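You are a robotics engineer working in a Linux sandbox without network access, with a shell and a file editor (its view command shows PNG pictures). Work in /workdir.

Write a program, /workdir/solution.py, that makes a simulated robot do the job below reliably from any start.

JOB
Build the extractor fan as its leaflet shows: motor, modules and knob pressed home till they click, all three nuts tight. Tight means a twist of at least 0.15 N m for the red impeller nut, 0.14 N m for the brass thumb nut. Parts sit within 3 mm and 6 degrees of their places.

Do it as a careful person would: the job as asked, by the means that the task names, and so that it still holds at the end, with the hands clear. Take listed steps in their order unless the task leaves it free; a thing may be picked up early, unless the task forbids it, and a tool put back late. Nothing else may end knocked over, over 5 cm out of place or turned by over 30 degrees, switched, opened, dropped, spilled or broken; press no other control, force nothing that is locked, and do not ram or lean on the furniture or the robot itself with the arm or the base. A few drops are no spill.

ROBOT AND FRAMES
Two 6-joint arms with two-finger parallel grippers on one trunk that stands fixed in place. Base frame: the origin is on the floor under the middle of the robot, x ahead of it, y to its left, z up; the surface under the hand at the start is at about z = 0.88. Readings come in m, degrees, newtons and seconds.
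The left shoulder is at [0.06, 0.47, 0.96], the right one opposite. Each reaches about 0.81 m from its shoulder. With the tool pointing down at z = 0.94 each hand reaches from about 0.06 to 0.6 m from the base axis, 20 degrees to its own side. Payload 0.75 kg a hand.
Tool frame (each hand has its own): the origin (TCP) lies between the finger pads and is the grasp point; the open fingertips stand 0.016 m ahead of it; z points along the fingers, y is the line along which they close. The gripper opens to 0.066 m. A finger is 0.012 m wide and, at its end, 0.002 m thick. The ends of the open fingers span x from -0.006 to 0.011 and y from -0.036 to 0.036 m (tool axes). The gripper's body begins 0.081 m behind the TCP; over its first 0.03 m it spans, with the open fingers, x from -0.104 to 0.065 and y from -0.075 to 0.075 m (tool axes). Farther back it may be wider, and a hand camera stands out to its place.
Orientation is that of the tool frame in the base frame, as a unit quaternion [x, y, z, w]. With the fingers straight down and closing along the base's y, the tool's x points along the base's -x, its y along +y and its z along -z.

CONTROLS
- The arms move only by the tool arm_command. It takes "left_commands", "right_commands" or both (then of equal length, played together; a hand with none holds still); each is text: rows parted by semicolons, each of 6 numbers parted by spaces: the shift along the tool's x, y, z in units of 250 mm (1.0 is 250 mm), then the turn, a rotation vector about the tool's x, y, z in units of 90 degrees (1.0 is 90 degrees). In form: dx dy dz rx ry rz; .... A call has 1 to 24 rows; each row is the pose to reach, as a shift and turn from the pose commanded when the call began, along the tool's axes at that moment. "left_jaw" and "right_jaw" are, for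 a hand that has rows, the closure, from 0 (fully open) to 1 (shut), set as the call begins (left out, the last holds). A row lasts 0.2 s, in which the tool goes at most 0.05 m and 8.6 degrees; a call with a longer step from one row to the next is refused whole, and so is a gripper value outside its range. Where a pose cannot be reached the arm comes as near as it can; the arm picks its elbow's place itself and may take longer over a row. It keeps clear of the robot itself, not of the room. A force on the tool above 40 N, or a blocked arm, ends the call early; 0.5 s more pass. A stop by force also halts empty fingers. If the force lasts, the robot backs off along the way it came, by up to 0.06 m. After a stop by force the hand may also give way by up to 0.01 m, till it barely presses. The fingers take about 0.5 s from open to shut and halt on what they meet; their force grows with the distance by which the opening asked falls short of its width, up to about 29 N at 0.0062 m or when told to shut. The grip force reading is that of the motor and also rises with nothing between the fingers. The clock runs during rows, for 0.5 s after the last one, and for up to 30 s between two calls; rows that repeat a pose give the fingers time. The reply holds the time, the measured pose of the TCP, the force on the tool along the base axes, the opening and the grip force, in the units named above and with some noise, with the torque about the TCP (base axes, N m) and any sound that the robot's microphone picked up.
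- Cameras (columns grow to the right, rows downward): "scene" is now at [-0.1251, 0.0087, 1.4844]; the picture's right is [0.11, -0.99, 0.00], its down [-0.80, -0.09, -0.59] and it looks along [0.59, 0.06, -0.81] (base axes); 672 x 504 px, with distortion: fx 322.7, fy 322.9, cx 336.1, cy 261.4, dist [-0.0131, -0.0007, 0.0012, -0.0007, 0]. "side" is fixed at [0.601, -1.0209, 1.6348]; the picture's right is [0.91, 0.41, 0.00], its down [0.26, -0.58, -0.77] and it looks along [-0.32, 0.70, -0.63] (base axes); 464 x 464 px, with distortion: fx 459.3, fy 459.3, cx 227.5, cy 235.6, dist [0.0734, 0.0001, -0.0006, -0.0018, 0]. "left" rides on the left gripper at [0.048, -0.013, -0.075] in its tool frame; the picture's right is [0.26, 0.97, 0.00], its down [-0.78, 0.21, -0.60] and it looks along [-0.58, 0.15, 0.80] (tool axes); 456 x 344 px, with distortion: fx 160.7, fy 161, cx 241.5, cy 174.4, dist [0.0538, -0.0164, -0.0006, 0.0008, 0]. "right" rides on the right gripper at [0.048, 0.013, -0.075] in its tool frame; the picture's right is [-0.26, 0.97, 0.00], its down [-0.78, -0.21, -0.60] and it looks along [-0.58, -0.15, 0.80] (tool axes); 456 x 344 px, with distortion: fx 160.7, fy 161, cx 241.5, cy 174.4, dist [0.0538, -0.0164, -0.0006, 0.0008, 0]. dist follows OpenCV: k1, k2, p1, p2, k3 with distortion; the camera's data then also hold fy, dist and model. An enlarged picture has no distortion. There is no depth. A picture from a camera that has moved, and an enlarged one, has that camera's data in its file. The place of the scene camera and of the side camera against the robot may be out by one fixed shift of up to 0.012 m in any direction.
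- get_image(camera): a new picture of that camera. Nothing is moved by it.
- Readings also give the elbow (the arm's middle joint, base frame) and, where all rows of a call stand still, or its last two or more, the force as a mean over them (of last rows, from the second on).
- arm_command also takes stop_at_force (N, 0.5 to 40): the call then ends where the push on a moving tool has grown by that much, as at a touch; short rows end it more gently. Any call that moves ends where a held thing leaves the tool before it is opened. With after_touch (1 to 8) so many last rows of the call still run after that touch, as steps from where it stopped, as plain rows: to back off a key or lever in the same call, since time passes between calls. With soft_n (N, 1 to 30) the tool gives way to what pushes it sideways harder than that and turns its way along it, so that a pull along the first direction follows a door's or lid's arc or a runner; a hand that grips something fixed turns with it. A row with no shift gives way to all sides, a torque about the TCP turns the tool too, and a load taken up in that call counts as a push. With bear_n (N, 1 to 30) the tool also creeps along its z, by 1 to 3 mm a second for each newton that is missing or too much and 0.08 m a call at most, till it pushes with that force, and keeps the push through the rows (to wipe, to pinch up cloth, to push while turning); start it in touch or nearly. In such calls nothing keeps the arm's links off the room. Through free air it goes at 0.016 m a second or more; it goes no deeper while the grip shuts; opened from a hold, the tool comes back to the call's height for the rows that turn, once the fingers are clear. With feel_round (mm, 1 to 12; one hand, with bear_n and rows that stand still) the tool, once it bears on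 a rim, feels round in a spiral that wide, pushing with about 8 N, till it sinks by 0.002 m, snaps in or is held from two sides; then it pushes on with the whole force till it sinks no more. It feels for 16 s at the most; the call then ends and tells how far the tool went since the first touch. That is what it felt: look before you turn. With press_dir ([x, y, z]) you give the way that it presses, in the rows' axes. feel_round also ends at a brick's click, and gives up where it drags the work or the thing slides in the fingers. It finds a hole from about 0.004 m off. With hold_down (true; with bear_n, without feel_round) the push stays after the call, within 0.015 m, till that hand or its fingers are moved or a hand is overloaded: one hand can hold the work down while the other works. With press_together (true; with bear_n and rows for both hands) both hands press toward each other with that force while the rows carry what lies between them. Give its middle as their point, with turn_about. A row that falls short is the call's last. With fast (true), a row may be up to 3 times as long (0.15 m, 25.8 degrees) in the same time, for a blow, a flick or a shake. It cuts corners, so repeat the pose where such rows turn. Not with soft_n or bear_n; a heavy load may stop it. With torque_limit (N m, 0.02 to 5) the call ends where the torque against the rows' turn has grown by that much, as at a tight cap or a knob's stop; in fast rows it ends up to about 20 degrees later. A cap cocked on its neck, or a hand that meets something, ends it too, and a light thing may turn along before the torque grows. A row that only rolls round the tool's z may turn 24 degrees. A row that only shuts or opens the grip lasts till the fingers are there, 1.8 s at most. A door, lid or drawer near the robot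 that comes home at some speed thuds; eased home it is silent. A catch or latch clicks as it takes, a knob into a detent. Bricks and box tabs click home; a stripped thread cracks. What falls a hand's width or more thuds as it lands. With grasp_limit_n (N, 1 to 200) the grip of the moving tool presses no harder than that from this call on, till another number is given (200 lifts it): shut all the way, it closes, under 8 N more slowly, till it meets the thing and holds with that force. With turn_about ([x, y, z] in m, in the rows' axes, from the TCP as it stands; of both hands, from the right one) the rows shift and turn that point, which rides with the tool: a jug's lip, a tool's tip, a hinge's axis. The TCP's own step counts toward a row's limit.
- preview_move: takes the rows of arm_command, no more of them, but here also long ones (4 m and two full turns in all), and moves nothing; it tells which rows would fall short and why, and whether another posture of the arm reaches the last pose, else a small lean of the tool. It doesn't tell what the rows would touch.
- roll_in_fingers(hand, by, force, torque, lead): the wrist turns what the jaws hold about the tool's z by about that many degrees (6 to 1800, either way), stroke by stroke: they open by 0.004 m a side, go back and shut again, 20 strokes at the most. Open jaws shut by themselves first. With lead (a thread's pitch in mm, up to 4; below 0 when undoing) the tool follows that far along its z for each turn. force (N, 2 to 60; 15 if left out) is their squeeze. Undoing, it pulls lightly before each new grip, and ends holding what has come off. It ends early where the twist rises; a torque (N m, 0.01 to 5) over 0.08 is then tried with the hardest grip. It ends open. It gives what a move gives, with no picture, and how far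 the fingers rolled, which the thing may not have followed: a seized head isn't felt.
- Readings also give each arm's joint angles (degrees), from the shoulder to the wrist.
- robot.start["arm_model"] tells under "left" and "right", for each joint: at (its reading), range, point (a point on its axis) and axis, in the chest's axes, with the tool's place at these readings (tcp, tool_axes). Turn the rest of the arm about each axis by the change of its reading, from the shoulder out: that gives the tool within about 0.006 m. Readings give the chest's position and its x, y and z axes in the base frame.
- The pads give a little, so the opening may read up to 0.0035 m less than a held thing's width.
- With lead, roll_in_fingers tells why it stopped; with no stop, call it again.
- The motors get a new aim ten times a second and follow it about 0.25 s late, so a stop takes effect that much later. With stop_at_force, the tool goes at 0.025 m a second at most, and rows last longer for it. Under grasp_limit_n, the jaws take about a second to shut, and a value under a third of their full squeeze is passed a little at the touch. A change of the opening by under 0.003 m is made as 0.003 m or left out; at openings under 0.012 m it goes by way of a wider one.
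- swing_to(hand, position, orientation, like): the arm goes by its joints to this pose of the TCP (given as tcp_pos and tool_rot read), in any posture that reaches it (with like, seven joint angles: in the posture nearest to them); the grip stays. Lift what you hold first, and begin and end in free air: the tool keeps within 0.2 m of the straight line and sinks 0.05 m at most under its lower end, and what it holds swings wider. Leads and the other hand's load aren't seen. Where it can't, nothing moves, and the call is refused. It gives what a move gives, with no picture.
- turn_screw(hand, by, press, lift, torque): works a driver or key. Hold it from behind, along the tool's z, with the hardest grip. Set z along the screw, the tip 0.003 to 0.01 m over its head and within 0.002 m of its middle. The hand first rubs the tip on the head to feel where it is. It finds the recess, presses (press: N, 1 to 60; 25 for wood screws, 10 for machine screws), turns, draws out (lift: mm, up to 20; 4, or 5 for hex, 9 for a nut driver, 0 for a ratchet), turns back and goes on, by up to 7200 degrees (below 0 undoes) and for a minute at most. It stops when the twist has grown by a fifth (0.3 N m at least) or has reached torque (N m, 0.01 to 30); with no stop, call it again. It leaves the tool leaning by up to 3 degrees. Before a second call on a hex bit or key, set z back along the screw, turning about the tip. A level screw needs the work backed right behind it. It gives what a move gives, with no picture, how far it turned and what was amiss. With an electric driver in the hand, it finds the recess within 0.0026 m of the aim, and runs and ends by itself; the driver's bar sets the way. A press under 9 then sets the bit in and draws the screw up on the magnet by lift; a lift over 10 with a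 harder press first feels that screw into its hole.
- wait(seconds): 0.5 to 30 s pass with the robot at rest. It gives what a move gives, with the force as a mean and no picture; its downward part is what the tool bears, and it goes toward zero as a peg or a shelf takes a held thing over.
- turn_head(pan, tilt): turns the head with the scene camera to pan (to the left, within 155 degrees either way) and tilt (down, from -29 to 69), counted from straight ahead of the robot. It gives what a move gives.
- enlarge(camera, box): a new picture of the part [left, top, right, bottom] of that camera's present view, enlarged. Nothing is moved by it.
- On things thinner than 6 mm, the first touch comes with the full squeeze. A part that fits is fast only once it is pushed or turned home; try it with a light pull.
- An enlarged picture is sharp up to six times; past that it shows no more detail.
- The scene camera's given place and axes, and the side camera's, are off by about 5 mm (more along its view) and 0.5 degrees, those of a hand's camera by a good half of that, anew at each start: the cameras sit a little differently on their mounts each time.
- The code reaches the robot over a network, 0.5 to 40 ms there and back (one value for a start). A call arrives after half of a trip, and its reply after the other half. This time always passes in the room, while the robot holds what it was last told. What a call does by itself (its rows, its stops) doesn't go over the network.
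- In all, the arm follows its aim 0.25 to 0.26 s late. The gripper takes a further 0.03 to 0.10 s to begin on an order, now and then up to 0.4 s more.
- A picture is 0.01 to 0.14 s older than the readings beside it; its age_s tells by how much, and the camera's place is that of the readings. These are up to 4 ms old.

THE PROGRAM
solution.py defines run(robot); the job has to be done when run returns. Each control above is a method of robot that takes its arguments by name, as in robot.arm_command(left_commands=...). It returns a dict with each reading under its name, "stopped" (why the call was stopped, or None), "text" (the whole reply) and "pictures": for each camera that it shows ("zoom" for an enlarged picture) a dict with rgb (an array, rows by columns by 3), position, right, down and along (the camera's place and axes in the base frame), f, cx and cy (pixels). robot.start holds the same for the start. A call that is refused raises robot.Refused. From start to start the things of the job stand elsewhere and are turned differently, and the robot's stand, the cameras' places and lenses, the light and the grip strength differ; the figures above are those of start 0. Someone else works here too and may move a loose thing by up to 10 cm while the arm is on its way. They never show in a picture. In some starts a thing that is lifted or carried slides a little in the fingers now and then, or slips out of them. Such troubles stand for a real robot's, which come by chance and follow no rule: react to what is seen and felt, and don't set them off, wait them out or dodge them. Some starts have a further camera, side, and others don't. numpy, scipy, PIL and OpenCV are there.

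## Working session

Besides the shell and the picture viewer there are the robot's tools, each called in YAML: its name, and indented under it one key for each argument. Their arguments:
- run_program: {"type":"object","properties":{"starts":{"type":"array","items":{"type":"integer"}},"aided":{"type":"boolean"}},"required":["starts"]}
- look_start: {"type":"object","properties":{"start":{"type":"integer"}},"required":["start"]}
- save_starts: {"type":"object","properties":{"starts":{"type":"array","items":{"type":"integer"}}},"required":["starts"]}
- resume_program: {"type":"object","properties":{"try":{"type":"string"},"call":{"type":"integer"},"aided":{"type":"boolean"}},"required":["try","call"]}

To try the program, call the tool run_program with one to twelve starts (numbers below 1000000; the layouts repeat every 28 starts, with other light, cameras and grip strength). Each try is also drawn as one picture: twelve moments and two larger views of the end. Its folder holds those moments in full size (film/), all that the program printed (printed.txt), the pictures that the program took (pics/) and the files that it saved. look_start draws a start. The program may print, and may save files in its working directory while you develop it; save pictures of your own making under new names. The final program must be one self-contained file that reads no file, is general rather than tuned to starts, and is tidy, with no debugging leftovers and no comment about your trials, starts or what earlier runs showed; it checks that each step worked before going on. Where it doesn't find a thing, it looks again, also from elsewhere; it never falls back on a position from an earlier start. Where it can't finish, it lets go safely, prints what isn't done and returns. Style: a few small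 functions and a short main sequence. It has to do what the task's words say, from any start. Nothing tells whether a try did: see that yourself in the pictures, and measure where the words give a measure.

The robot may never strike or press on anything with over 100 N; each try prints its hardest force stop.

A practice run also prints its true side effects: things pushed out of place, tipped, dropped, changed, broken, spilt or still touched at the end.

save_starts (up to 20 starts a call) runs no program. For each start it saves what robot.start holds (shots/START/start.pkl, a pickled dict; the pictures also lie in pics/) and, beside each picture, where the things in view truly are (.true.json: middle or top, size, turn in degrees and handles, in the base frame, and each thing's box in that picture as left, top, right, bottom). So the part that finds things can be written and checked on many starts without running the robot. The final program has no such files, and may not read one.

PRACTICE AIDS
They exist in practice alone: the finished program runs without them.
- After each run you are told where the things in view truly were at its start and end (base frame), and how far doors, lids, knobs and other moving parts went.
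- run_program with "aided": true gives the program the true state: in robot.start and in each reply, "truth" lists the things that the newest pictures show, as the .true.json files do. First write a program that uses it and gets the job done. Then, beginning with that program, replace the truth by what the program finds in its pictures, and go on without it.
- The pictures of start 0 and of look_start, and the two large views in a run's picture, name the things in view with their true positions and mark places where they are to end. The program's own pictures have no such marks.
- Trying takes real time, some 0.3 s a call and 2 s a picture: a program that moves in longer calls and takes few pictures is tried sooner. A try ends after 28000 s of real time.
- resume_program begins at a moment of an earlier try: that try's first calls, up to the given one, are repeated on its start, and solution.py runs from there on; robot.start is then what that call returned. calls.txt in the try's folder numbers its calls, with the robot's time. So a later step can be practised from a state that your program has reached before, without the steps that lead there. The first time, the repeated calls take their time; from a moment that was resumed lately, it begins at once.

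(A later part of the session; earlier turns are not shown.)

run_program:
  starts: [28,29,30,31,32,33,34]
  aided: true

```text
start 28: the program ran to its end; ended at 6 s after 19 calls; force stops 0; side effects: none; picture: runs/034_start28/film.png
truly, at the start (base frame, m): fan housing middle [0.332, 0.02, 0.934], turned -90.0 degrees; grey duct ring middle [0.377, -0.155, 0.913], turned -90.0 degrees; black impeller middle [0.384, -0.284, 0.903], turned -90.0 degrees; fan cover middle [0.388, 0.356, 0.922], turned -144.0 degrees; fan motor middle [0.27, -0.125, 0.92], turned -90.0 degrees; red impeller nut middle [0.227, -0.271, 0.897], turned 6.0 degrees; blue timer module middle [0.387, 0.155, 0.931], turned -90.0 degrees; green humidity module middle [0.223, 0.236, 0.898], turned 152.0 degrees; yellow capacitor middle [0.425, 0.004, 0.899], turned 10.0 degrees; brass thumb nut middle [0.268, -0.197, 0.895], turned -107.0 degrees; brass thumb nut middle [0.224, -0.036, 0.895], turned 62.0 degrees; blue timer knob middle [0.303, -0.245, 0.896], turned -35.0 degrees; fan parts board middle [0.332, 0.01, 0.884], turned -90.0 degrees; tooth mug middle [0.494, 0.165, 0.928], turned 0.0 degrees; toothbrush middle [0.471, -0.035, 0.888], turned -92.0 degrees; toothbrush middle [0.504, -0.025, 0.888], turned -88.0 degrees
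truly, at the end (base frame, m): fan housing middle [0.332, 0.02, 0.934], turned -90.0 degrees; grey duct ring middle [0.377, -0.155, 0.913], turned -90.0 degrees; black impeller middle [0.384, -0.284, 0.903], turned -90.0 degrees; fan cover middle [0.388, 0.356, 0.922], turned -144.0 degrees; fan motor middle [0.27, -0.125, 0.92], turned -90.0 degrees; red impeller nut middle [0.227, -0.271, 0.897], turned 6.0 degrees; blue timer module middle [0.387, 0.155, 0.931], turned -90.0 degrees; green humidity module middle [0.223, 0.236, 0.898], turned 152.0 degrees; yellow capacitor middle [0.425, 0.004, 0.899], turned 10.0 degrees; brass thumb nut middle [0.268, -0.197, 0.895], turned -107.0 degrees; brass thumb nut middle [0.224, -0.036, 0.895], turned 62.0 degrees; blue timer knob middle [0.303, -0.245, 0.896], turned -35.0 degrees; fan leaflet middle [0.334, -0.605, 1.013], turned -90.0 degrees; spectacles middle [0.479, -0.345, 0.901], turned -90.0 degrees
truly, parts that move: ultraviolet steriliser start button slides from 0 (shut) to 3 (open) mm: -0 at the start, -0 to -0 on the way, -0 at the end

start 29: the program ran to its end; ended at 5 s after 16 calls; force stops 0; side effects: none; picture: runs/034_start29/film.png
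truly, at the start (base frame, m): fan housing middle [0.332, -0.18, 0.934], turned -90.0 degrees; grey duct ring middle [0.377, -0.355, 0.913], turned -90.0 degrees; black impeller middle [0.384, -0.484, 0.903], turned -90.0 degrees; fan cover middle [0.37, 0.177, 0.922], turned 58.0 degrees; fan motor middle [0.266, -0.443, 0.911], turned 88.0 degrees; red impeller nut middle [0.215, -0.378, 0.893], turned 164.0 degrees; blue timer module middle [0.387, -0.045, 0.931], turned -90.0 degrees; green humidity module middle [0.438, -0.098, 0.898], turned -161.0 degrees; yellow capacitor middle [0.423, -0.202, 0.899], turned -13.0 degrees; brass thumb nut middle [0.315, -0.469, 0.895], turned 93.0 degrees; brass thumb nut middle [0.412, -0.558, 0.895], turned 132.0 degrees; blue timer knob middle [0.265, -0.384, 0.896], turned 40.0 degrees; fan parts board middle [0.332, -0.19, 0.884], turned -90.0 degrees; face cloth middle [0.454, 0.368, 0.853], its own corners [[0.365, 0.255, 0.853], [0.561, 0.277, 0.854], [0.54, 0.474, 0.853], [0.344, 0.452, 0.853]], 100% lying open; toothbrush middle [0.471, -0.235, 0.888], turned -92.0 degrees; dental retainer middle [0.489, -0.4, 0.885], turned 0.0 degrees
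truly, at the end (base frame, m): fan housing middle [0.332, -0.18, 0.934], turned -90.0 degrees; grey duct ring middle [0.377, -0.355, 0.913], turned -90.0 degrees; black impeller middle [0.384, -0.484, 0.903], turned -90.0 degrees; fan cover middle [0.37, 0.177, 0.922], turned 58.0 degrees; fan motor middle [0.266, -0.443, 0.911], turned 88.0 degrees; red impeller nut middle [0.215, -0.378, 0.893], turned 164.0 degrees; blue timer module middle [0.387, -0.045, 0.931], turned -90.0 degrees; green humidity module middle [0.438, -0.098, 0.898], turned -161.0 degrees; yellow capacitor middle [0.423, -0.202, 0.899], turned -13.0 degrees; brass thumb nut middle [0.315, -0.469, 0.895], turned 93.0 degrees; brass thumb nut middle [0.412, -0.558, 0.895], turned 132.0 degrees; blue timer knob middle [0.265, -0.384, 0.896], turned 40.0 degrees; fan parts board middle [0.332, -0.19, 0.884], turned -90.0 degrees; face cloth middle [0.454, 0.368, 0.853], its own corners [[0.365, 0.255, 0.853], [0.561, 0.277, 0.854], [0.54, 0.474, 0.853], [0.344, 0.452, 0.853]], 100% lying open; dental retainer middle [0.489, -0.4, 0.885], turned 0.0 degrees; washing machine programme dial middle [0.284, 0.505, 0.762], turned to -0.0 degrees (shut 0.0, open 240.0)
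truly, parts that move: washing machine programme dial turns from 0 (shut) to 240 (open) degrees: -0 at the start, -0 to -0 on the way, -0 at the end

start 30: the program ran to its end; ended at 6 s after 14 calls; force stops 0; side effects: none; picture: runs/034_start30/film.png
truly, at the start (base frame, m): fan housing middle [0.421, 0.045, 0.934], turned -13.0 degrees; grey duct ring middle [0.477, -0.155, 0.913], turned -90.0 degrees; black impeller middle [0.451, -0.276, 0.903], turned 85.0 degrees; fan cover middle [0.483, 0.349, 0.921], turned 12.0 degrees; fan motor middle [0.352, -0.101, 0.911], turned -1.0 degrees; red impeller nut middle [0.362, -0.219, 0.897], turned 86.0 degrees; blue timer module middle [0.487, 0.155, 0.931], turned -90.0 degrees; green humidity module middle [0.518, -0.07, 0.898], turned -38.0 degrees; yellow capacitor middle [0.336, 0.318, 0.899], turned 84.0 degrees; brass thumb nut middle [0.33, -0.336, 0.895], turned -83.0 degrees; brass thumb nut middle [0.562, -0.21, 0.89], turned -158.0 degrees; blue timer knob middle [0.369, -0.284, 0.896], turned -3.0 degrees; fan parts board middle [0.432, 0.01, 0.884], turned -90.0 degrees; tooth mug middle [0.594, 0.165, 0.928], turned 0.0 degrees; toothbrush middle [0.571, -0.035, 0.888], turned -92.0 degrees; dental retainer middle [0.595, -0.197, 0.885], turned 2.0 degrees
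truly, at the end (base frame, m): fan housing middle [0.421, 0.045, 0.934], turned -13.0 degrees; grey duct ring middle [0.477, -0.155, 0.913], turned -90.0 degrees; black impeller middle [0.451, -0.276, 0.903], turned 85.0 degrees; fan cover middle [0.483, 0.349, 0.921], turned 12.0 degrees; fan motor middle [0.352, -0.101, 0.911], turned -1.0 degrees; red impeller nut middle [0.362, -0.219, 0.897], turned 86.0 degrees; blue timer module middle [0.487, 0.155, 0.931], turned -90.0 degrees; green humidity module middle [0.518, -0.07, 0.898], turned -38.0 degrees; yellow capacitor middle [0.336, 0.318, 0.899], turned 84.0 degrees; brass thumb nut middle [0.33, -0.336, 0.895], turned -83.0 degrees; brass thumb nut middle [0.562, -0.21, 0.89], turned -158.0 degrees; blue timer knob middle [0.369, -0.284, 0.896], turned -3.0 degrees; fan leaflet middle [0.422, -0.61, 1.013], turned -91.0 degrees

start 31: the program ran to its end; ended at 6 s after 12 calls; force stops 0; side effects: none; picture: runs/034_start31/film.png
truly, at the start (base frame, m): fan housing middle [0.382, -0.03, 0.934], turned -90.0 degrees; grey duct ring middle [0.371, -0.202, 0.913], turned 113.0 degrees; black impeller middle [0.434, -0.334, 0.903], turned -90.0 degrees; fan cover middle [0.418, 0.337, 0.919], turned 150.0 degrees; fan motor middle [0.291, -0.397, 0.911], turned 64.0 degrees; red impeller nut middle [0.398, -0.41, 0.897], turned -148.0 degrees; blue timer module middle [0.437, 0.105, 0.931], turned -90.0 degrees; green humidity module middle [0.478, 0.108, 0.898], turned 63.0 degrees; yellow capacitor middle [0.29, 0.151, 0.899], turned 36.0 degrees; brass thumb nut middle [0.365, -0.333, 0.895], turned 166.0 degrees; brass thumb nut middle [0.523, -0.284, 0.886], turned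 -136.0 degrees; blue timer knob middle [0.263, -0.259, 0.887], turned 51.0 degrees; fan parts board middle [0.382, -0.04, 0.884], turned -90.0 degrees; tooth mug middle [0.544, 0.115, 0.928], turned 0.0 degrees; toothbrush middle [0.521, -0.085, 0.888], turned -92.0 degrees; toothbrush middle [0.554, -0.075, 0.888], turned -88.0 degrees
truly, at the end (base frame, m): fan housing middle [0.382, -0.03, 0.934], turned -90.0 degrees; grey duct ring middle [0.371, -0.202, 0.913], turned 113.0 degrees; black impeller middle [0.434, -0.334, 0.903], turned -90.0 degrees; fan cover middle [0.418, 0.337, 0.919], turned 150.0 degrees; fan motor middle [0.291, -0.397, 0.911], turned 64.0 degrees; red impeller nut middle [0.398, -0.41, 0.897], turned -148.0 degrees; blue timer module middle [0.437, 0.105, 0.931], turned -90.0 degrees; green humidity module middle [0.478, 0.108, 0.898], turned 63.0 degrees; yellow capacitor middle [0.29, 0.151, 0.899], turned 36.0 degrees; brass thumb nut middle [0.365, -0.333, 0.895], turned 166.0 degrees; brass thumb nut middle [0.523, -0.284, 0.886], turned -136.0 degrees; blue timer knob middle [0.263, -0.259, 0.887], turned 51.0 degrees; fan leaflet middle [0.384, -0.655, 1.013], turned -90.0 degrees; spectacles middle [0.529, -0.395, 0.901], turned -90.0 degrees

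start 32: the program ran to its end; ended at 6 s after 12 calls; force stops 0; side effects: none; picture: runs/034_start32/film.png
truly, at the start (base frame, m): fan housing middle [0.455, -0.057, 0.934], turned 13.0 degrees; grey duct ring middle [0.527, -0.255, 0.913], turned -90.0 degrees; black impeller middle [0.534, -0.384, 0.903], turned -90.0 degrees; fan cover middle [0.482, 0.19, 0.922], turned -90.0 degrees; fan motor middle [0.42, -0.225, 0.92], turned -90.0 degrees; red impeller nut middle [0.411, -0.454, 0.897], turned -27.0 degrees; blue timer module middle [0.537, 0.055, 0.931], turned -90.0 degrees; green humidity module middle [0.579, 0.109, 0.898], turned 53.0 degrees; yellow capacitor middle [0.584, 0.201, 0.899], turned 141.0 degrees; brass thumb nut middle [0.361, -0.391, 0.886], turned -23.0 degrees; brass thumb nut middle [0.365, -0.176, 0.892], turned 76.0 degrees; blue timer knob middle [0.498, -0.452, 0.896], turned 151.0 degrees; fan parts board middle [0.482, -0.09, 0.884], turned -90.0 degrees; washing machine programme dial middle [0.434, 0.605, 0.762], turned to -0.0 degrees (shut 0.0, open 240.0); face cloth middle [0.604, 0.468, 0.853], its own corners [[0.515, 0.355, 0.853], [0.711, 0.377, 0.854], [0.69, 0.574, 0.853], [0.494, 0.552, 0.853]], 100% lying open; toothbrush middle [0.621, -0.135, 0.888], turned -92.0 degrees
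truly, at the end (base frame, m): fan housing middle [0.455, -0.057, 0.934], turned 13.0 degrees; grey duct ring middle [0.527, -0.255, 0.913], turned -90.0 degrees; black impeller middle [0.534, -0.384, 0.903], turned -90.0 degrees; fan cover middle [0.482, 0.19, 0.922], turned -90.0 degrees; fan motor middle [0.42, -0.225, 0.92], turned -90.0 degrees; red impeller nut middle [0.411, -0.454, 0.897], turned -27.0 degrees; blue timer module middle [0.537, 0.055, 0.931], turned -90.0 degrees; green humidity module middle [0.579, 0.109, 0.898], turned 53.0 degrees; yellow capacitor middle [0.584, 0.201, 0.899], turned 141.0 degrees; brass thumb nut middle [0.361, -0.391, 0.886], turned -23.0 degrees; brass thumb nut middle [0.365, -0.176, 0.892], turned 76.0 degrees; blue timer knob middle [0.498, -0.452, 0.896], turned 151.0 degrees
truly, parts that move: washing machine programme dial turns from 0 (shut) to 240 (open) degrees: -0 at the start, -0 to -0 on the way, -0 at the end

start 33: the program ran to its end; ended at 6 s after 14 calls; force stops 0; side effects: none; picture: runs/034_start33/film.png
truly, at the start (base frame, m): fan housing middle [0.332, 0.02, 0.934], turned -90.0 degrees; grey duct ring middle [0.377, -0.155, 0.913], turned -90.0 degrees; black impeller middle [0.384, -0.284, 0.903], turned -90.0 degrees; fan cover middle [0.342, 0.351, 0.922], turned 31.0 degrees; fan motor middle [0.255, -0.277, 0.911], turned -84.0 degrees; red impeller nut middle [0.269, -0.118, 0.897], turned -54.0 degrees; blue timer module middle [0.387, 0.155, 0.931], turned -90.0 degrees; green humidity module middle [0.464, 0.106, 0.894], turned -65.0 degrees; yellow capacitor middle [0.243, -0.006, 0.899], turned 99.0 degrees; brass thumb nut middle [0.229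, -0.211, 0.895], turned -125.0 degrees; brass thumb nut middle [0.457, -0.246, 0.886], turned -9.0 degrees; blue timer knob middle [0.226, -0.337, 0.896], turned 170.0 degrees; fan parts board middle [0.332, 0.01, 0.884], turned -90.0 degrees; tooth mug middle [0.494, 0.165, 0.928], turned 0.0 degrees; toothbrush middle [0.471, -0.035, 0.888], turned -92.0 degrees; toothbrush middle [0.504, -0.025, 0.888], turned -88.0 degrees
truly, at the end (base frame, m): fan housing middle [0.332, 0.02, 0.934], turned -90.0 degrees; grey duct ring middle [0.377, -0.155, 0.913], turned -90.0 degrees; black impeller middle [0.384, -0.284, 0.903], turned -90.0 degrees; fan cover middle [0.342, 0.351, 0.922], turned 31.0 degrees; fan motor middle [0.255, -0.277, 0.911], turned -84.0 degrees; red impeller nut middle [0.269, -0.118, 0.897], turned -54.0 degrees; blue timer module middle [0.387, 0.155, 0.931], turned -90.0 degrees; green humidity module middle [0.464, 0.106, 0.894], turned -65.0 degrees; yellow capacitor middle [0.243, -0.006, 0.899], turned 99.0 degrees; brass thumb nut middle [0.229, -0.211, 0.895], turned -125.0 degrees; brass thumb nut middle [0.457, -0.246, 0.886], turned -9.0 degrees; blue timer knob middle [0.226, -0.337, 0.896], turned 170.0 degrees; fan leaflet middle [0.328, -0.605, 1.013], turned -88.0 degrees; spectacles middle [0.479, -0.345, 0.901], turned -90.0 degrees
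truly, parts that move: ultraviolet steriliser start button slides from 0 (shut) to 3 (open) mm: -0 at the start, -0 to -0 on the way, -0 at the end

start 34: the program ran to its end; ended at 6 s after 14 calls; force stops 0; side effects: none; picture: runs/034_start34/film.png
truly, at the start (base frame, m): fan housing middle [0.432, -0.03, 0.934], turned -90.0 degrees; grey duct ring middle [0.477, -0.205, 0.913], turned -90.0 degrees; black impeller middle [0.484, -0.334, 0.903], turned -90.0 degrees; fan cover middle [0.444, 0.297, 0.922], turned -110.0 degrees; fan motor middle [0.318, -0.177, 0.911], turned 131.0 degrees; red impeller nut middle [0.373, -0.255, 0.897], turned 24.0 degrees; blue timer module middle [0.487, 0.105, 0.931], turned -90.0 degrees; green humidity module middle [0.438, 0.129, 0.898], turned 57.0 degrees; yellow capacitor middle [0.532, 0.068, 0.899], turned 11.0 degrees; brass thumb nut middle [0.393, -0.325, 0.895], turned 99.0 degrees; brass thumb nut middle [0.328, -0.087, 0.895], turned 162.0 degrees; blue timer knob middle [0.312, -0.313, 0.887], turned -21.0 degrees; fan parts board middle [0.432, -0.04, 0.884], turned -90.0 degrees; tooth mug middle [0.594, 0.115, 0.928], turned 0.0 degrees; toothbrush middle [0.571, -0.085, 0.888], turned -92.0 degrees; toothbrush middle [0.604, -0.075, 0.888], turned -88.0 degrees
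truly, at the end (base frame, m): fan housing middle [0.432, -0.03, 0.934], turned -90.0 degrees; grey duct ring middle [0.477, -0.205, 0.913], turned -90.0 degrees; black impeller middle [0.484, -0.334, 0.903], turned -90.0 degrees; fan cover middle [0.444, 0.297, 0.922], turned -110.0 degrees; fan motor middle [0.318, -0.177, 0.911], turned 131.0 degrees; red impeller nut middle [0.373, -0.255, 0.897], turned 24.0 degrees; blue timer module middle [0.487, 0.105, 0.931], turned -90.0 degrees; green humidity module middle [0.438, 0.129, 0.898], turned 57.0 degrees; yellow capacitor middle [0.532, 0.068, 0.899], turned 11.0 degrees; brass thumb nut middle [0.393, -0.325, 0.895], turned 99.0 degrees; brass thumb nut middle [0.328, -0.087, 0.895], turned 162.0 degrees; blue timer knob middle [0.312, -0.313, 0.887], turned -21.0 degrees; fan leaflet middle [0.417, -0.67, 1.013], turned -90.0 degrees
```

run_program:
  starts: [35,36,37,38,39,40,41]
  aided: true

```text
start 35: the simulator could not run this start; take another

start 36: the program ran to its end; ended at 6 s after 12 calls; force stops 0; side effects: none; picture: runs/035_start36/film.png
truly, at the start (base frame, m): fan housing middle [0.49, -0.017, 0.934], turned 13.0 degrees; grey duct ring middle [0.527, -0.205, 0.913], turned -90.0 degrees; black impeller middle [0.534, -0.334, 0.903], turned -90.0 degrees; fan cover middle [0.519, 0.307, 0.922], turned -100.0 degrees; fan motor middle [0.619, -0.273, 0.902], turned 88.0 degrees; red impeller nut middle [0.384, -0.135, 0.897], turned 120.0 degrees; blue timer module middle [0.537, 0.105, 0.931], turned -90.0 degrees; green humidity module middle [0.366, 0.236, 0.896], turned -61.0 degrees; yellow capacitor middle [0.6, 0.184, 0.896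], turned 35.0 degrees; brass thumb nut middle [0.387, -0.296, 0.895], turned -105.0 degrees; brass thumb nut middle [0.365, -0.252, 0.892], turned -21.0 degrees; blue timer knob middle [0.392, -0.411, 0.896], turned 104.0 degrees; fan parts board middle [0.482, -0.04, 0.884], turned -90.0 degrees; toothbrush middle [0.621, -0.085, 0.888], turned -92.0 degrees; tooth mug middle [0.644, 0.115, 0.928], turned 0.0 degrees; toothbrush middle [0.654, -0.075, 0.888], turned -88.0 degrees
truly, at the end (base frame, m): fan housing middle [0.49, -0.017, 0.934], turned 13.0 degrees; grey duct ring middle [0.527, -0.205, 0.913], turned -90.0 degrees; black impeller middle [0.534, -0.334, 0.903], turned -90.0 degrees; fan cover middle [0.519, 0.307, 0.922], turned -100.0 degrees; fan motor middle [0.619, -0.273, 0.902], turned 88.0 degrees; red impeller nut middle [0.384, -0.135, 0.897], turned 120.0 degrees; blue timer module middle [0.537, 0.105, 0.931], turned -90.0 degrees; green humidity module middle [0.366, 0.236, 0.896], turned -61.0 degrees; yellow capacitor middle [0.6, 0.184, 0.896], turned 35.0 degrees; brass thumb nut middle [0.387, -0.296, 0.895], turned -105.0 degrees; brass thumb nut middle [0.365, -0.252, 0.892], turned -21.0 degrees; blue timer knob middle [0.392, -0.411, 0.896], turned 104.0 degrees

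start 37: the program ran to its end; ended at 6 s after 14 calls; force stops 0; side effects: none; picture: runs/035_start37/film.png
truly, at the start (base frame, m): fan housing middle [0.432, -0.08, 0.934], turned -90.0 degrees; grey duct ring middle [0.477, -0.255, 0.913], turned -90.0 degrees; black impeller middle [0.445, -0.416, 0.903], turned -52.0 degrees; fan cover middle [0.448, 0.207, 0.922], turned -8.0 degrees; fan motor middle [0.376, -0.245, 0.911], turned -137.0 degrees; red impeller nut middle [0.326, -0.363, 0.897], turned 59.0 degrees; blue timer module middle [0.487, 0.055, 0.931], turned -90.0 degrees; green humidity module middle [0.329, -0.016, 0.898], turned 92.0 degrees; yellow capacitor middle [0.405, 0.097, 0.899], turned 62.0 degrees; brass thumb nut middle [0.315, -0.189, 0.892], turned 75.0 degrees; brass thumb nut middle [0.561, -0.336, 0.886], turned -20.0 degrees; blue timer knob middle [0.373, -0.299, 0.896], turned 44.0 degrees; fan parts board middle [0.432, -0.09, 0.884], turned -90.0 degrees; tooth mug middle [0.594, 0.065, 0.928], turned 0.0 degrees; toothbrush middle [0.571, -0.135, 0.888], turned -92.0 degrees; toothbrush middle [0.604, -0.125, 0.888], turned -88.0 degrees
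truly, at the end (base frame, m): fan housing middle [0.432, -0.08, 0.934], turned -90.0 degrees; grey duct ring middle [0.477, -0.255, 0.913], turned -90.0 degrees; black impeller middle [0.445, -0.416, 0.903], turned -52.0 degrees; fan cover middle [0.448, 0.207, 0.922], turned -8.0 degrees; fan motor middle [0.376, -0.245, 0.911], turned -137.0 degrees; red impeller nut middle [0.326, -0.363, 0.897], turned 59.0 degrees; blue timer module middle [0.487, 0.055, 0.931], turned -90.0 degrees; green humidity module middle [0.329, -0.016, 0.898], turned 92.0 degrees; yellow capacitor middle [0.405, 0.097, 0.899], turned 62.0 degrees; brass thumb nut middle [0.315, -0.189, 0.892], turned 75.0 degrees; brass thumb nut middle [0.561, -0.336, 0.886], turned -20.0 degrees; blue timer knob middle [0.373, -0.299, 0.896], turned 44.0 degrees

start 38: the program ran to its end; ended at 6 s after 19 calls; force stops 0; side effects: none; picture: runs/035_start38/film.png
truly, at the start (base frame, m): fan housing middle [0.332, 0.02, 0.934], turned -90.0 degrees; grey duct ring middle [0.377, -0.155, 0.913], turned -90.0 degrees; black impeller middle [0.384, -0.284, 0.903], turned -90.0 degrees; fan cover middle [0.332, 0.29, 0.922], turned -90.0 degrees; fan motor middle [0.224, -0.146, 0.911], turned 178.0 degrees; red impeller nut middle [0.461, -0.194, 0.892], turned -17.0 degrees; blue timer module middle [0.387, 0.155, 0.931], turned -90.0 degrees; green humidity module middle [0.431, -0.028, 0.898], turned 161.0 degrees; yellow capacitor middle [0.427, 0.291, 0.899], turned -78.0 degrees; brass thumb nut middle [0.27, -0.306, 0.895], turned 89.0 degrees; brass thumb nut middle [0.291, -0.182, 0.895], turned 11.0 degrees; blue timer knob middle [0.211, -0.044,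 0.887], turned -179.0 degrees; fan parts board middle [0.332, 0.01, 0.884], turned -90.0 degrees; tooth mug middle [0.494, 0.165, 0.928], turned 0.0 degrees; toothbrush middle [0.471, -0.035, 0.888], turned -92.0 degrees; dental retainer middle [0.489, -0.2, 0.885], turned 0.0 degrees
truly, at the end (base frame, m): fan housing middle [0.332, 0.02, 0.934], turned -90.0 degrees; grey duct ring middle [0.377, -0.155, 0.913], turned -90.0 degrees; black impeller middle [0.384, -0.284, 0.903], turned -90.0 degrees; fan cover middle [0.332, 0.29, 0.922], turned -90.0 degrees; fan motor middle [0.224, -0.146, 0.911], turned 178.0 degrees; red impeller nut middle [0.461, -0.194, 0.892], turned -17.0 degrees; blue timer module middle [0.387, 0.155, 0.931], turned -90.0 degrees; green humidity module middle [0.431, -0.028, 0.898], turned 161.0 degrees; yellow capacitor middle [0.427, 0.291, 0.899], turned -78.0 degrees; brass thumb nut middle [0.27, -0.306, 0.895], turned 89.0 degrees; brass thumb nut middle [0.291, -0.182, 0.895], turned 11.0 degrees; blue timer knob middle [0.211, -0.044, 0.887], turned -179.0 degrees; fan leaflet middle [0.32, -0.608, 1.013], turned -90.0 degrees; spectacles middle [0.479, -0.345, 0.901], turned -90.0 degrees

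start 39: the program ran to its end; ended at 6 s after 12 calls; force stops 0; side effects: none; picture: runs/035_start39/film.png
truly, at the start (base frame, m): fan housing middle [0.482, -0.03, 0.934], turned -90.0 degrees; grey duct ring middle [0.527, -0.205, 0.913], turned -90.0 degrees; black impeller middle [0.504, -0.34, 0.903], turned -98.0 degrees; fan cover middle [0.536, 0.307, 0.921], turned 164.0 degrees; fan motor middle [0.367, -0.065, 0.911], turned -127.0 degrees; red impeller nut middle [0.608, -0.257, 0.893], turned -51.0 degrees; blue timer module middle [0.537, 0.105, 0.931], turned -90.0 degrees; green humidity module middle [0.4, 0.173, 0.898], turned -145.0 degrees; yellow capacitor middle [0.389, 0.071, 0.899], turned 90.0 degrees; brass thumb nut middle [0.407, -0.266, 0.895], turned 156.0 degrees; brass thumb nut middle [0.361, -0.346, 0.886], turned 137.0 degrees; blue timer knob middle [0.363, -0.124, 0.889], turned 92.0 degrees; fan parts board middle [0.482, -0.04, 0.884], turned -90.0 degrees; toothbrush middle [0.621, -0.085, 0.888], turned -92.0 degrees; tooth mug middle [0.644, 0.115, 0.928], turned 0.0 degrees; toothbrush middle [0.654, -0.075, 0.888], turned -88.0 degrees
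truly, at the end (base frame, m): fan housing middle [0.482, -0.03, 0.934], turned -90.0 degrees; grey duct ring middle [0.527, -0.205, 0.913], turned -90.0 degrees; black impeller middle [0.504, -0.34, 0.903], turned -98.0 degrees; fan cover middle [0.536, 0.307, 0.921], turned 164.0 degrees; fan motor middle [0.367, -0.065, 0.911], turned -127.0 degrees; red impeller nut middle [0.608, -0.257, 0.893], turned -51.0 degrees; blue timer module middle [0.537, 0.105, 0.931], turned -90.0 degrees; green humidity module middle [0.4, 0.173, 0.898], turned -145.0 degrees; yellow capacitor middle [0.389, 0.071, 0.899], turned 90.0 degrees; brass thumb nut middle [0.407, -0.266, 0.895], turned 156.0 degrees; brass thumb nut middle [0.361, -0.346, 0.886], turned 137.0 degrees; blue timer knob middle [0.363, -0.124, 0.889], turned 92.0 degrees

start 40: the program ran to its end; ended at 6 s after 19 calls; force stops 0; side effects: none; picture: runs/035_start40/film.png
truly, at the start (base frame, m): fan housing middle [0.332, 0.02, 0.934], turned -90.0 degrees; grey duct ring middle [0.377, -0.155, 0.913], turned -90.0 degrees; black impeller middle [0.37, -0.32, 0.903], turned 132.0 degrees; fan cover middle [0.368, 0.289, 0.922], turned -8.0 degrees; fan motor middle [0.267, -0.154, 0.911], turned 139.0 degrees; red impeller nut middle [0.213, -0.158, 0.893], turned -164.0 degrees; blue timer module middle [0.387, 0.155, 0.931], turned -90.0 degrees; green humidity module middle [0.472, 0.109, 0.889], turned -102.0 degrees; yellow capacitor middle [0.226, 0.075, 0.899], turned -32.0 degrees; brass thumb nut middle [0.224, -0.227, 0.895], turned 72.0 degrees; brass thumb nut middle [0.286, -0.231, 0.895], turned 113.0 degrees; blue timer knob middle [0.224, -0.307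, 0.896], turned 80.0 degrees; fan parts board middle [0.332, 0.01, 0.884], turned -90.0 degrees; tooth mug middle [0.494, 0.165, 0.928], turned 0.0 degrees; toothbrush middle [0.471, -0.035, 0.888], turned -92.0 degrees; toothbrush middle [0.504, -0.025, 0.888], turned -88.0 degrees
truly, at the end (base frame, m): fan housing middle [0.332, 0.02, 0.934], turned -90.0 degrees; grey duct ring middle [0.377, -0.155, 0.913], turned -90.0 degrees; black impeller middle [0.37, -0.32, 0.903], turned 132.0 degrees; fan cover middle [0.368, 0.289, 0.922], turned -8.0 degrees; fan motor middle [0.267, -0.154, 0.911], turned 139.0 degrees; red impeller nut middle [0.213, -0.158, 0.893], turned -164.0 degrees; blue timer module middle [0.387, 0.155, 0.931], turned -90.0 degrees; green humidity module middle [0.472, 0.109, 0.889], turned -102.0 degrees; yellow capacitor middle [0.226, 0.075, 0.899], turned -32.0 degrees; brass thumb nut middle [0.224, -0.227, 0.895], turned 72.0 degrees; brass thumb nut middle [0.286, -0.231, 0.895], turned 113.0 degrees; blue timer knob middle [0.224, -0.307, 0.896], turned 80.0 degrees; fan leaflet middle [0.334, -0.605, 1.013], turned -90.0 degrees; spectacles middle [0.479, -0.345, 0.901], turned -90.0 degrees; washing machine start button middle [0.288, 0.45, 0.748], slid to -0.0 (shut 0.0, open 0.003)
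truly, parts that move: washing machine start button slides from 0 (shut) to 3 (open) mm: -0 at the start, -0 to -0 on the way, -0 at the end

start 41: the program ran to its end; ended at 6 s after 19 calls; force stops 0; side effects: none; picture: runs/035_start41/film.png
truly, at the start (base frame, m): fan housing middle [0.332, 0.02, 0.934], turned -90.0 degrees; grey duct ring middle [0.39, -0.139, 0.913], turned -2.0 degrees; black impeller middle [0.384, -0.284, 0.903], turned -90.0 degrees; fan cover middle [0.374, 0.336, 0.922], turned 37.0 degrees; fan motor middle [0.235, -0.147, 0.911], turned -66.0 degrees; red impeller nut middle [0.275, -0.235, 0.897], turned -139.0 degrees; blue timer module middle [0.387, 0.155, 0.931], turned -90.0 degrees; green humidity module middle [0.235, 0.012, 0.898], turned 8.0 degrees; yellow capacitor middle [0.258, 0.19, 0.899], turned 54.0 degrees; brass thumb nut middle [0.228, -0.2, 0.895], turned -25.0 degrees; brass thumb nut middle [0.215, -0.254, 0.892], turned 37.0 degrees; blue timer knob middle [0.309, -0.316, 0.896], turned -128.0 degrees; fan parts board middle [0.332, 0.01, 0.884], turned -90.0 degrees; tooth mug middle [0.494, 0.165, 0.928], turned 0.0 degrees; toothbrush middle [0.471, -0.035, 0.888], turned -92.0 degrees; toothbrush middle [0.504, -0.025, 0.888], turned -88.0 degrees
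truly, at the end (base frame, m): fan housing middle [0.332, 0.02, 0.934], turned -90.0 degrees; grey duct ring middle [0.39, -0.139, 0.913], turned -2.0 degrees; black impeller middle [0.384, -0.284, 0.903], turned -90.0 degrees; fan cover middle [0.374, 0.336, 0.922], turned 37.0 degrees; fan motor middle [0.235, -0.147, 0.911], turned -66.0 degrees; red impeller nut middle [0.275, -0.235, 0.897], turned -139.0 degrees; blue timer module middle [0.387, 0.155, 0.931], turned -90.0 degrees; green humidity module middle [0.235, 0.012, 0.898], turned 8.0 degrees; yellow capacitor middle [0.258, 0.19, 0.899], turned 54.0 degrees; brass thumb nut middle [0.228, -0.2, 0.895], turned -25.0 degrees; brass thumb nut middle [0.215, -0.254, 0.892], turned 37.0 degrees; blue timer knob middle [0.309, -0.316, 0.896], turned -128.0 degrees; fan leaflet middle [0.322, -0.618, 1.013], turned -92.0 degrees; spectacles middle [0.479, -0.345, 0.901], turned -90.0 degrees; washing machine start button middle [0.288, 0.45, 0.748], slid to -0.0 (shut 0.0, open 0.003)
truly, parts that move: washing machine start button slides from 0 (shut) to 3 (open) mm: -0 at the start, -0 to -0 on the way, -0 at the end
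```

```bash
cd /workdir && ls src dev data 2>/dev/null && wc -l src/*.py && ls runs | tail -20
```

```text
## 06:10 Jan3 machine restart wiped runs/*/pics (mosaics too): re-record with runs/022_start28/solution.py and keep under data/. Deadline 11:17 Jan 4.
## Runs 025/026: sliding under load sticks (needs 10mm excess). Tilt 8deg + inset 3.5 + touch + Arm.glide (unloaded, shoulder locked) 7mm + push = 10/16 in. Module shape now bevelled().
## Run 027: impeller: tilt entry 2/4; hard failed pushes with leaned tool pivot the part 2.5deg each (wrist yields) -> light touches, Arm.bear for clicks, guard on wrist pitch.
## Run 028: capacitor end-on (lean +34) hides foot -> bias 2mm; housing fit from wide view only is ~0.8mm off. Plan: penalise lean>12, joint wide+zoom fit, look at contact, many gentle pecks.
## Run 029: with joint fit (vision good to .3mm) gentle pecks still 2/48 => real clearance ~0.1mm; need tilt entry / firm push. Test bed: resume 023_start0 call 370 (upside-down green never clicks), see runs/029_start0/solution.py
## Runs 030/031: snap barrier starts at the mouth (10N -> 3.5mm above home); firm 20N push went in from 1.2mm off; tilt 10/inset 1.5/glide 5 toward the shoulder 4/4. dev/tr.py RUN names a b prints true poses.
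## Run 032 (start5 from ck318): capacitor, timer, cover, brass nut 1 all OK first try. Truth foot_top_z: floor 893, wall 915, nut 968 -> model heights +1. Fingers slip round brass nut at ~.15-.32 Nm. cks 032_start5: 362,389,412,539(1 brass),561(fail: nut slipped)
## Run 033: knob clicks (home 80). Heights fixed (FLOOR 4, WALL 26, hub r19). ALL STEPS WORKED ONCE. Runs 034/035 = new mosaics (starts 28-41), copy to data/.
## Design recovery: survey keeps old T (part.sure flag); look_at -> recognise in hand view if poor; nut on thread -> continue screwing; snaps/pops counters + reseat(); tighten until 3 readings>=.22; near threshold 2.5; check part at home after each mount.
dev:
__pycache__
b0.py
b1.py
build.py
bundle.py
calls.py
env.py
exp_first.py
fan.py
fric.py
m1.py
m2.py
mosaic.py
noise.py
noise2.py
noise3.py
pics.py
rec.py
shim.py
simplan.py
sp.sh
sub.py
top.py
tr.py
vis.py

src:
a_geom.py
b_shape.py
c_parts.py
d_view.py
e_kin.py
f_arm.py
g_rig.py
h_room.py
i_plan.py
j_find.py
k_hands.py
l_nuts.py
m_job.py
```

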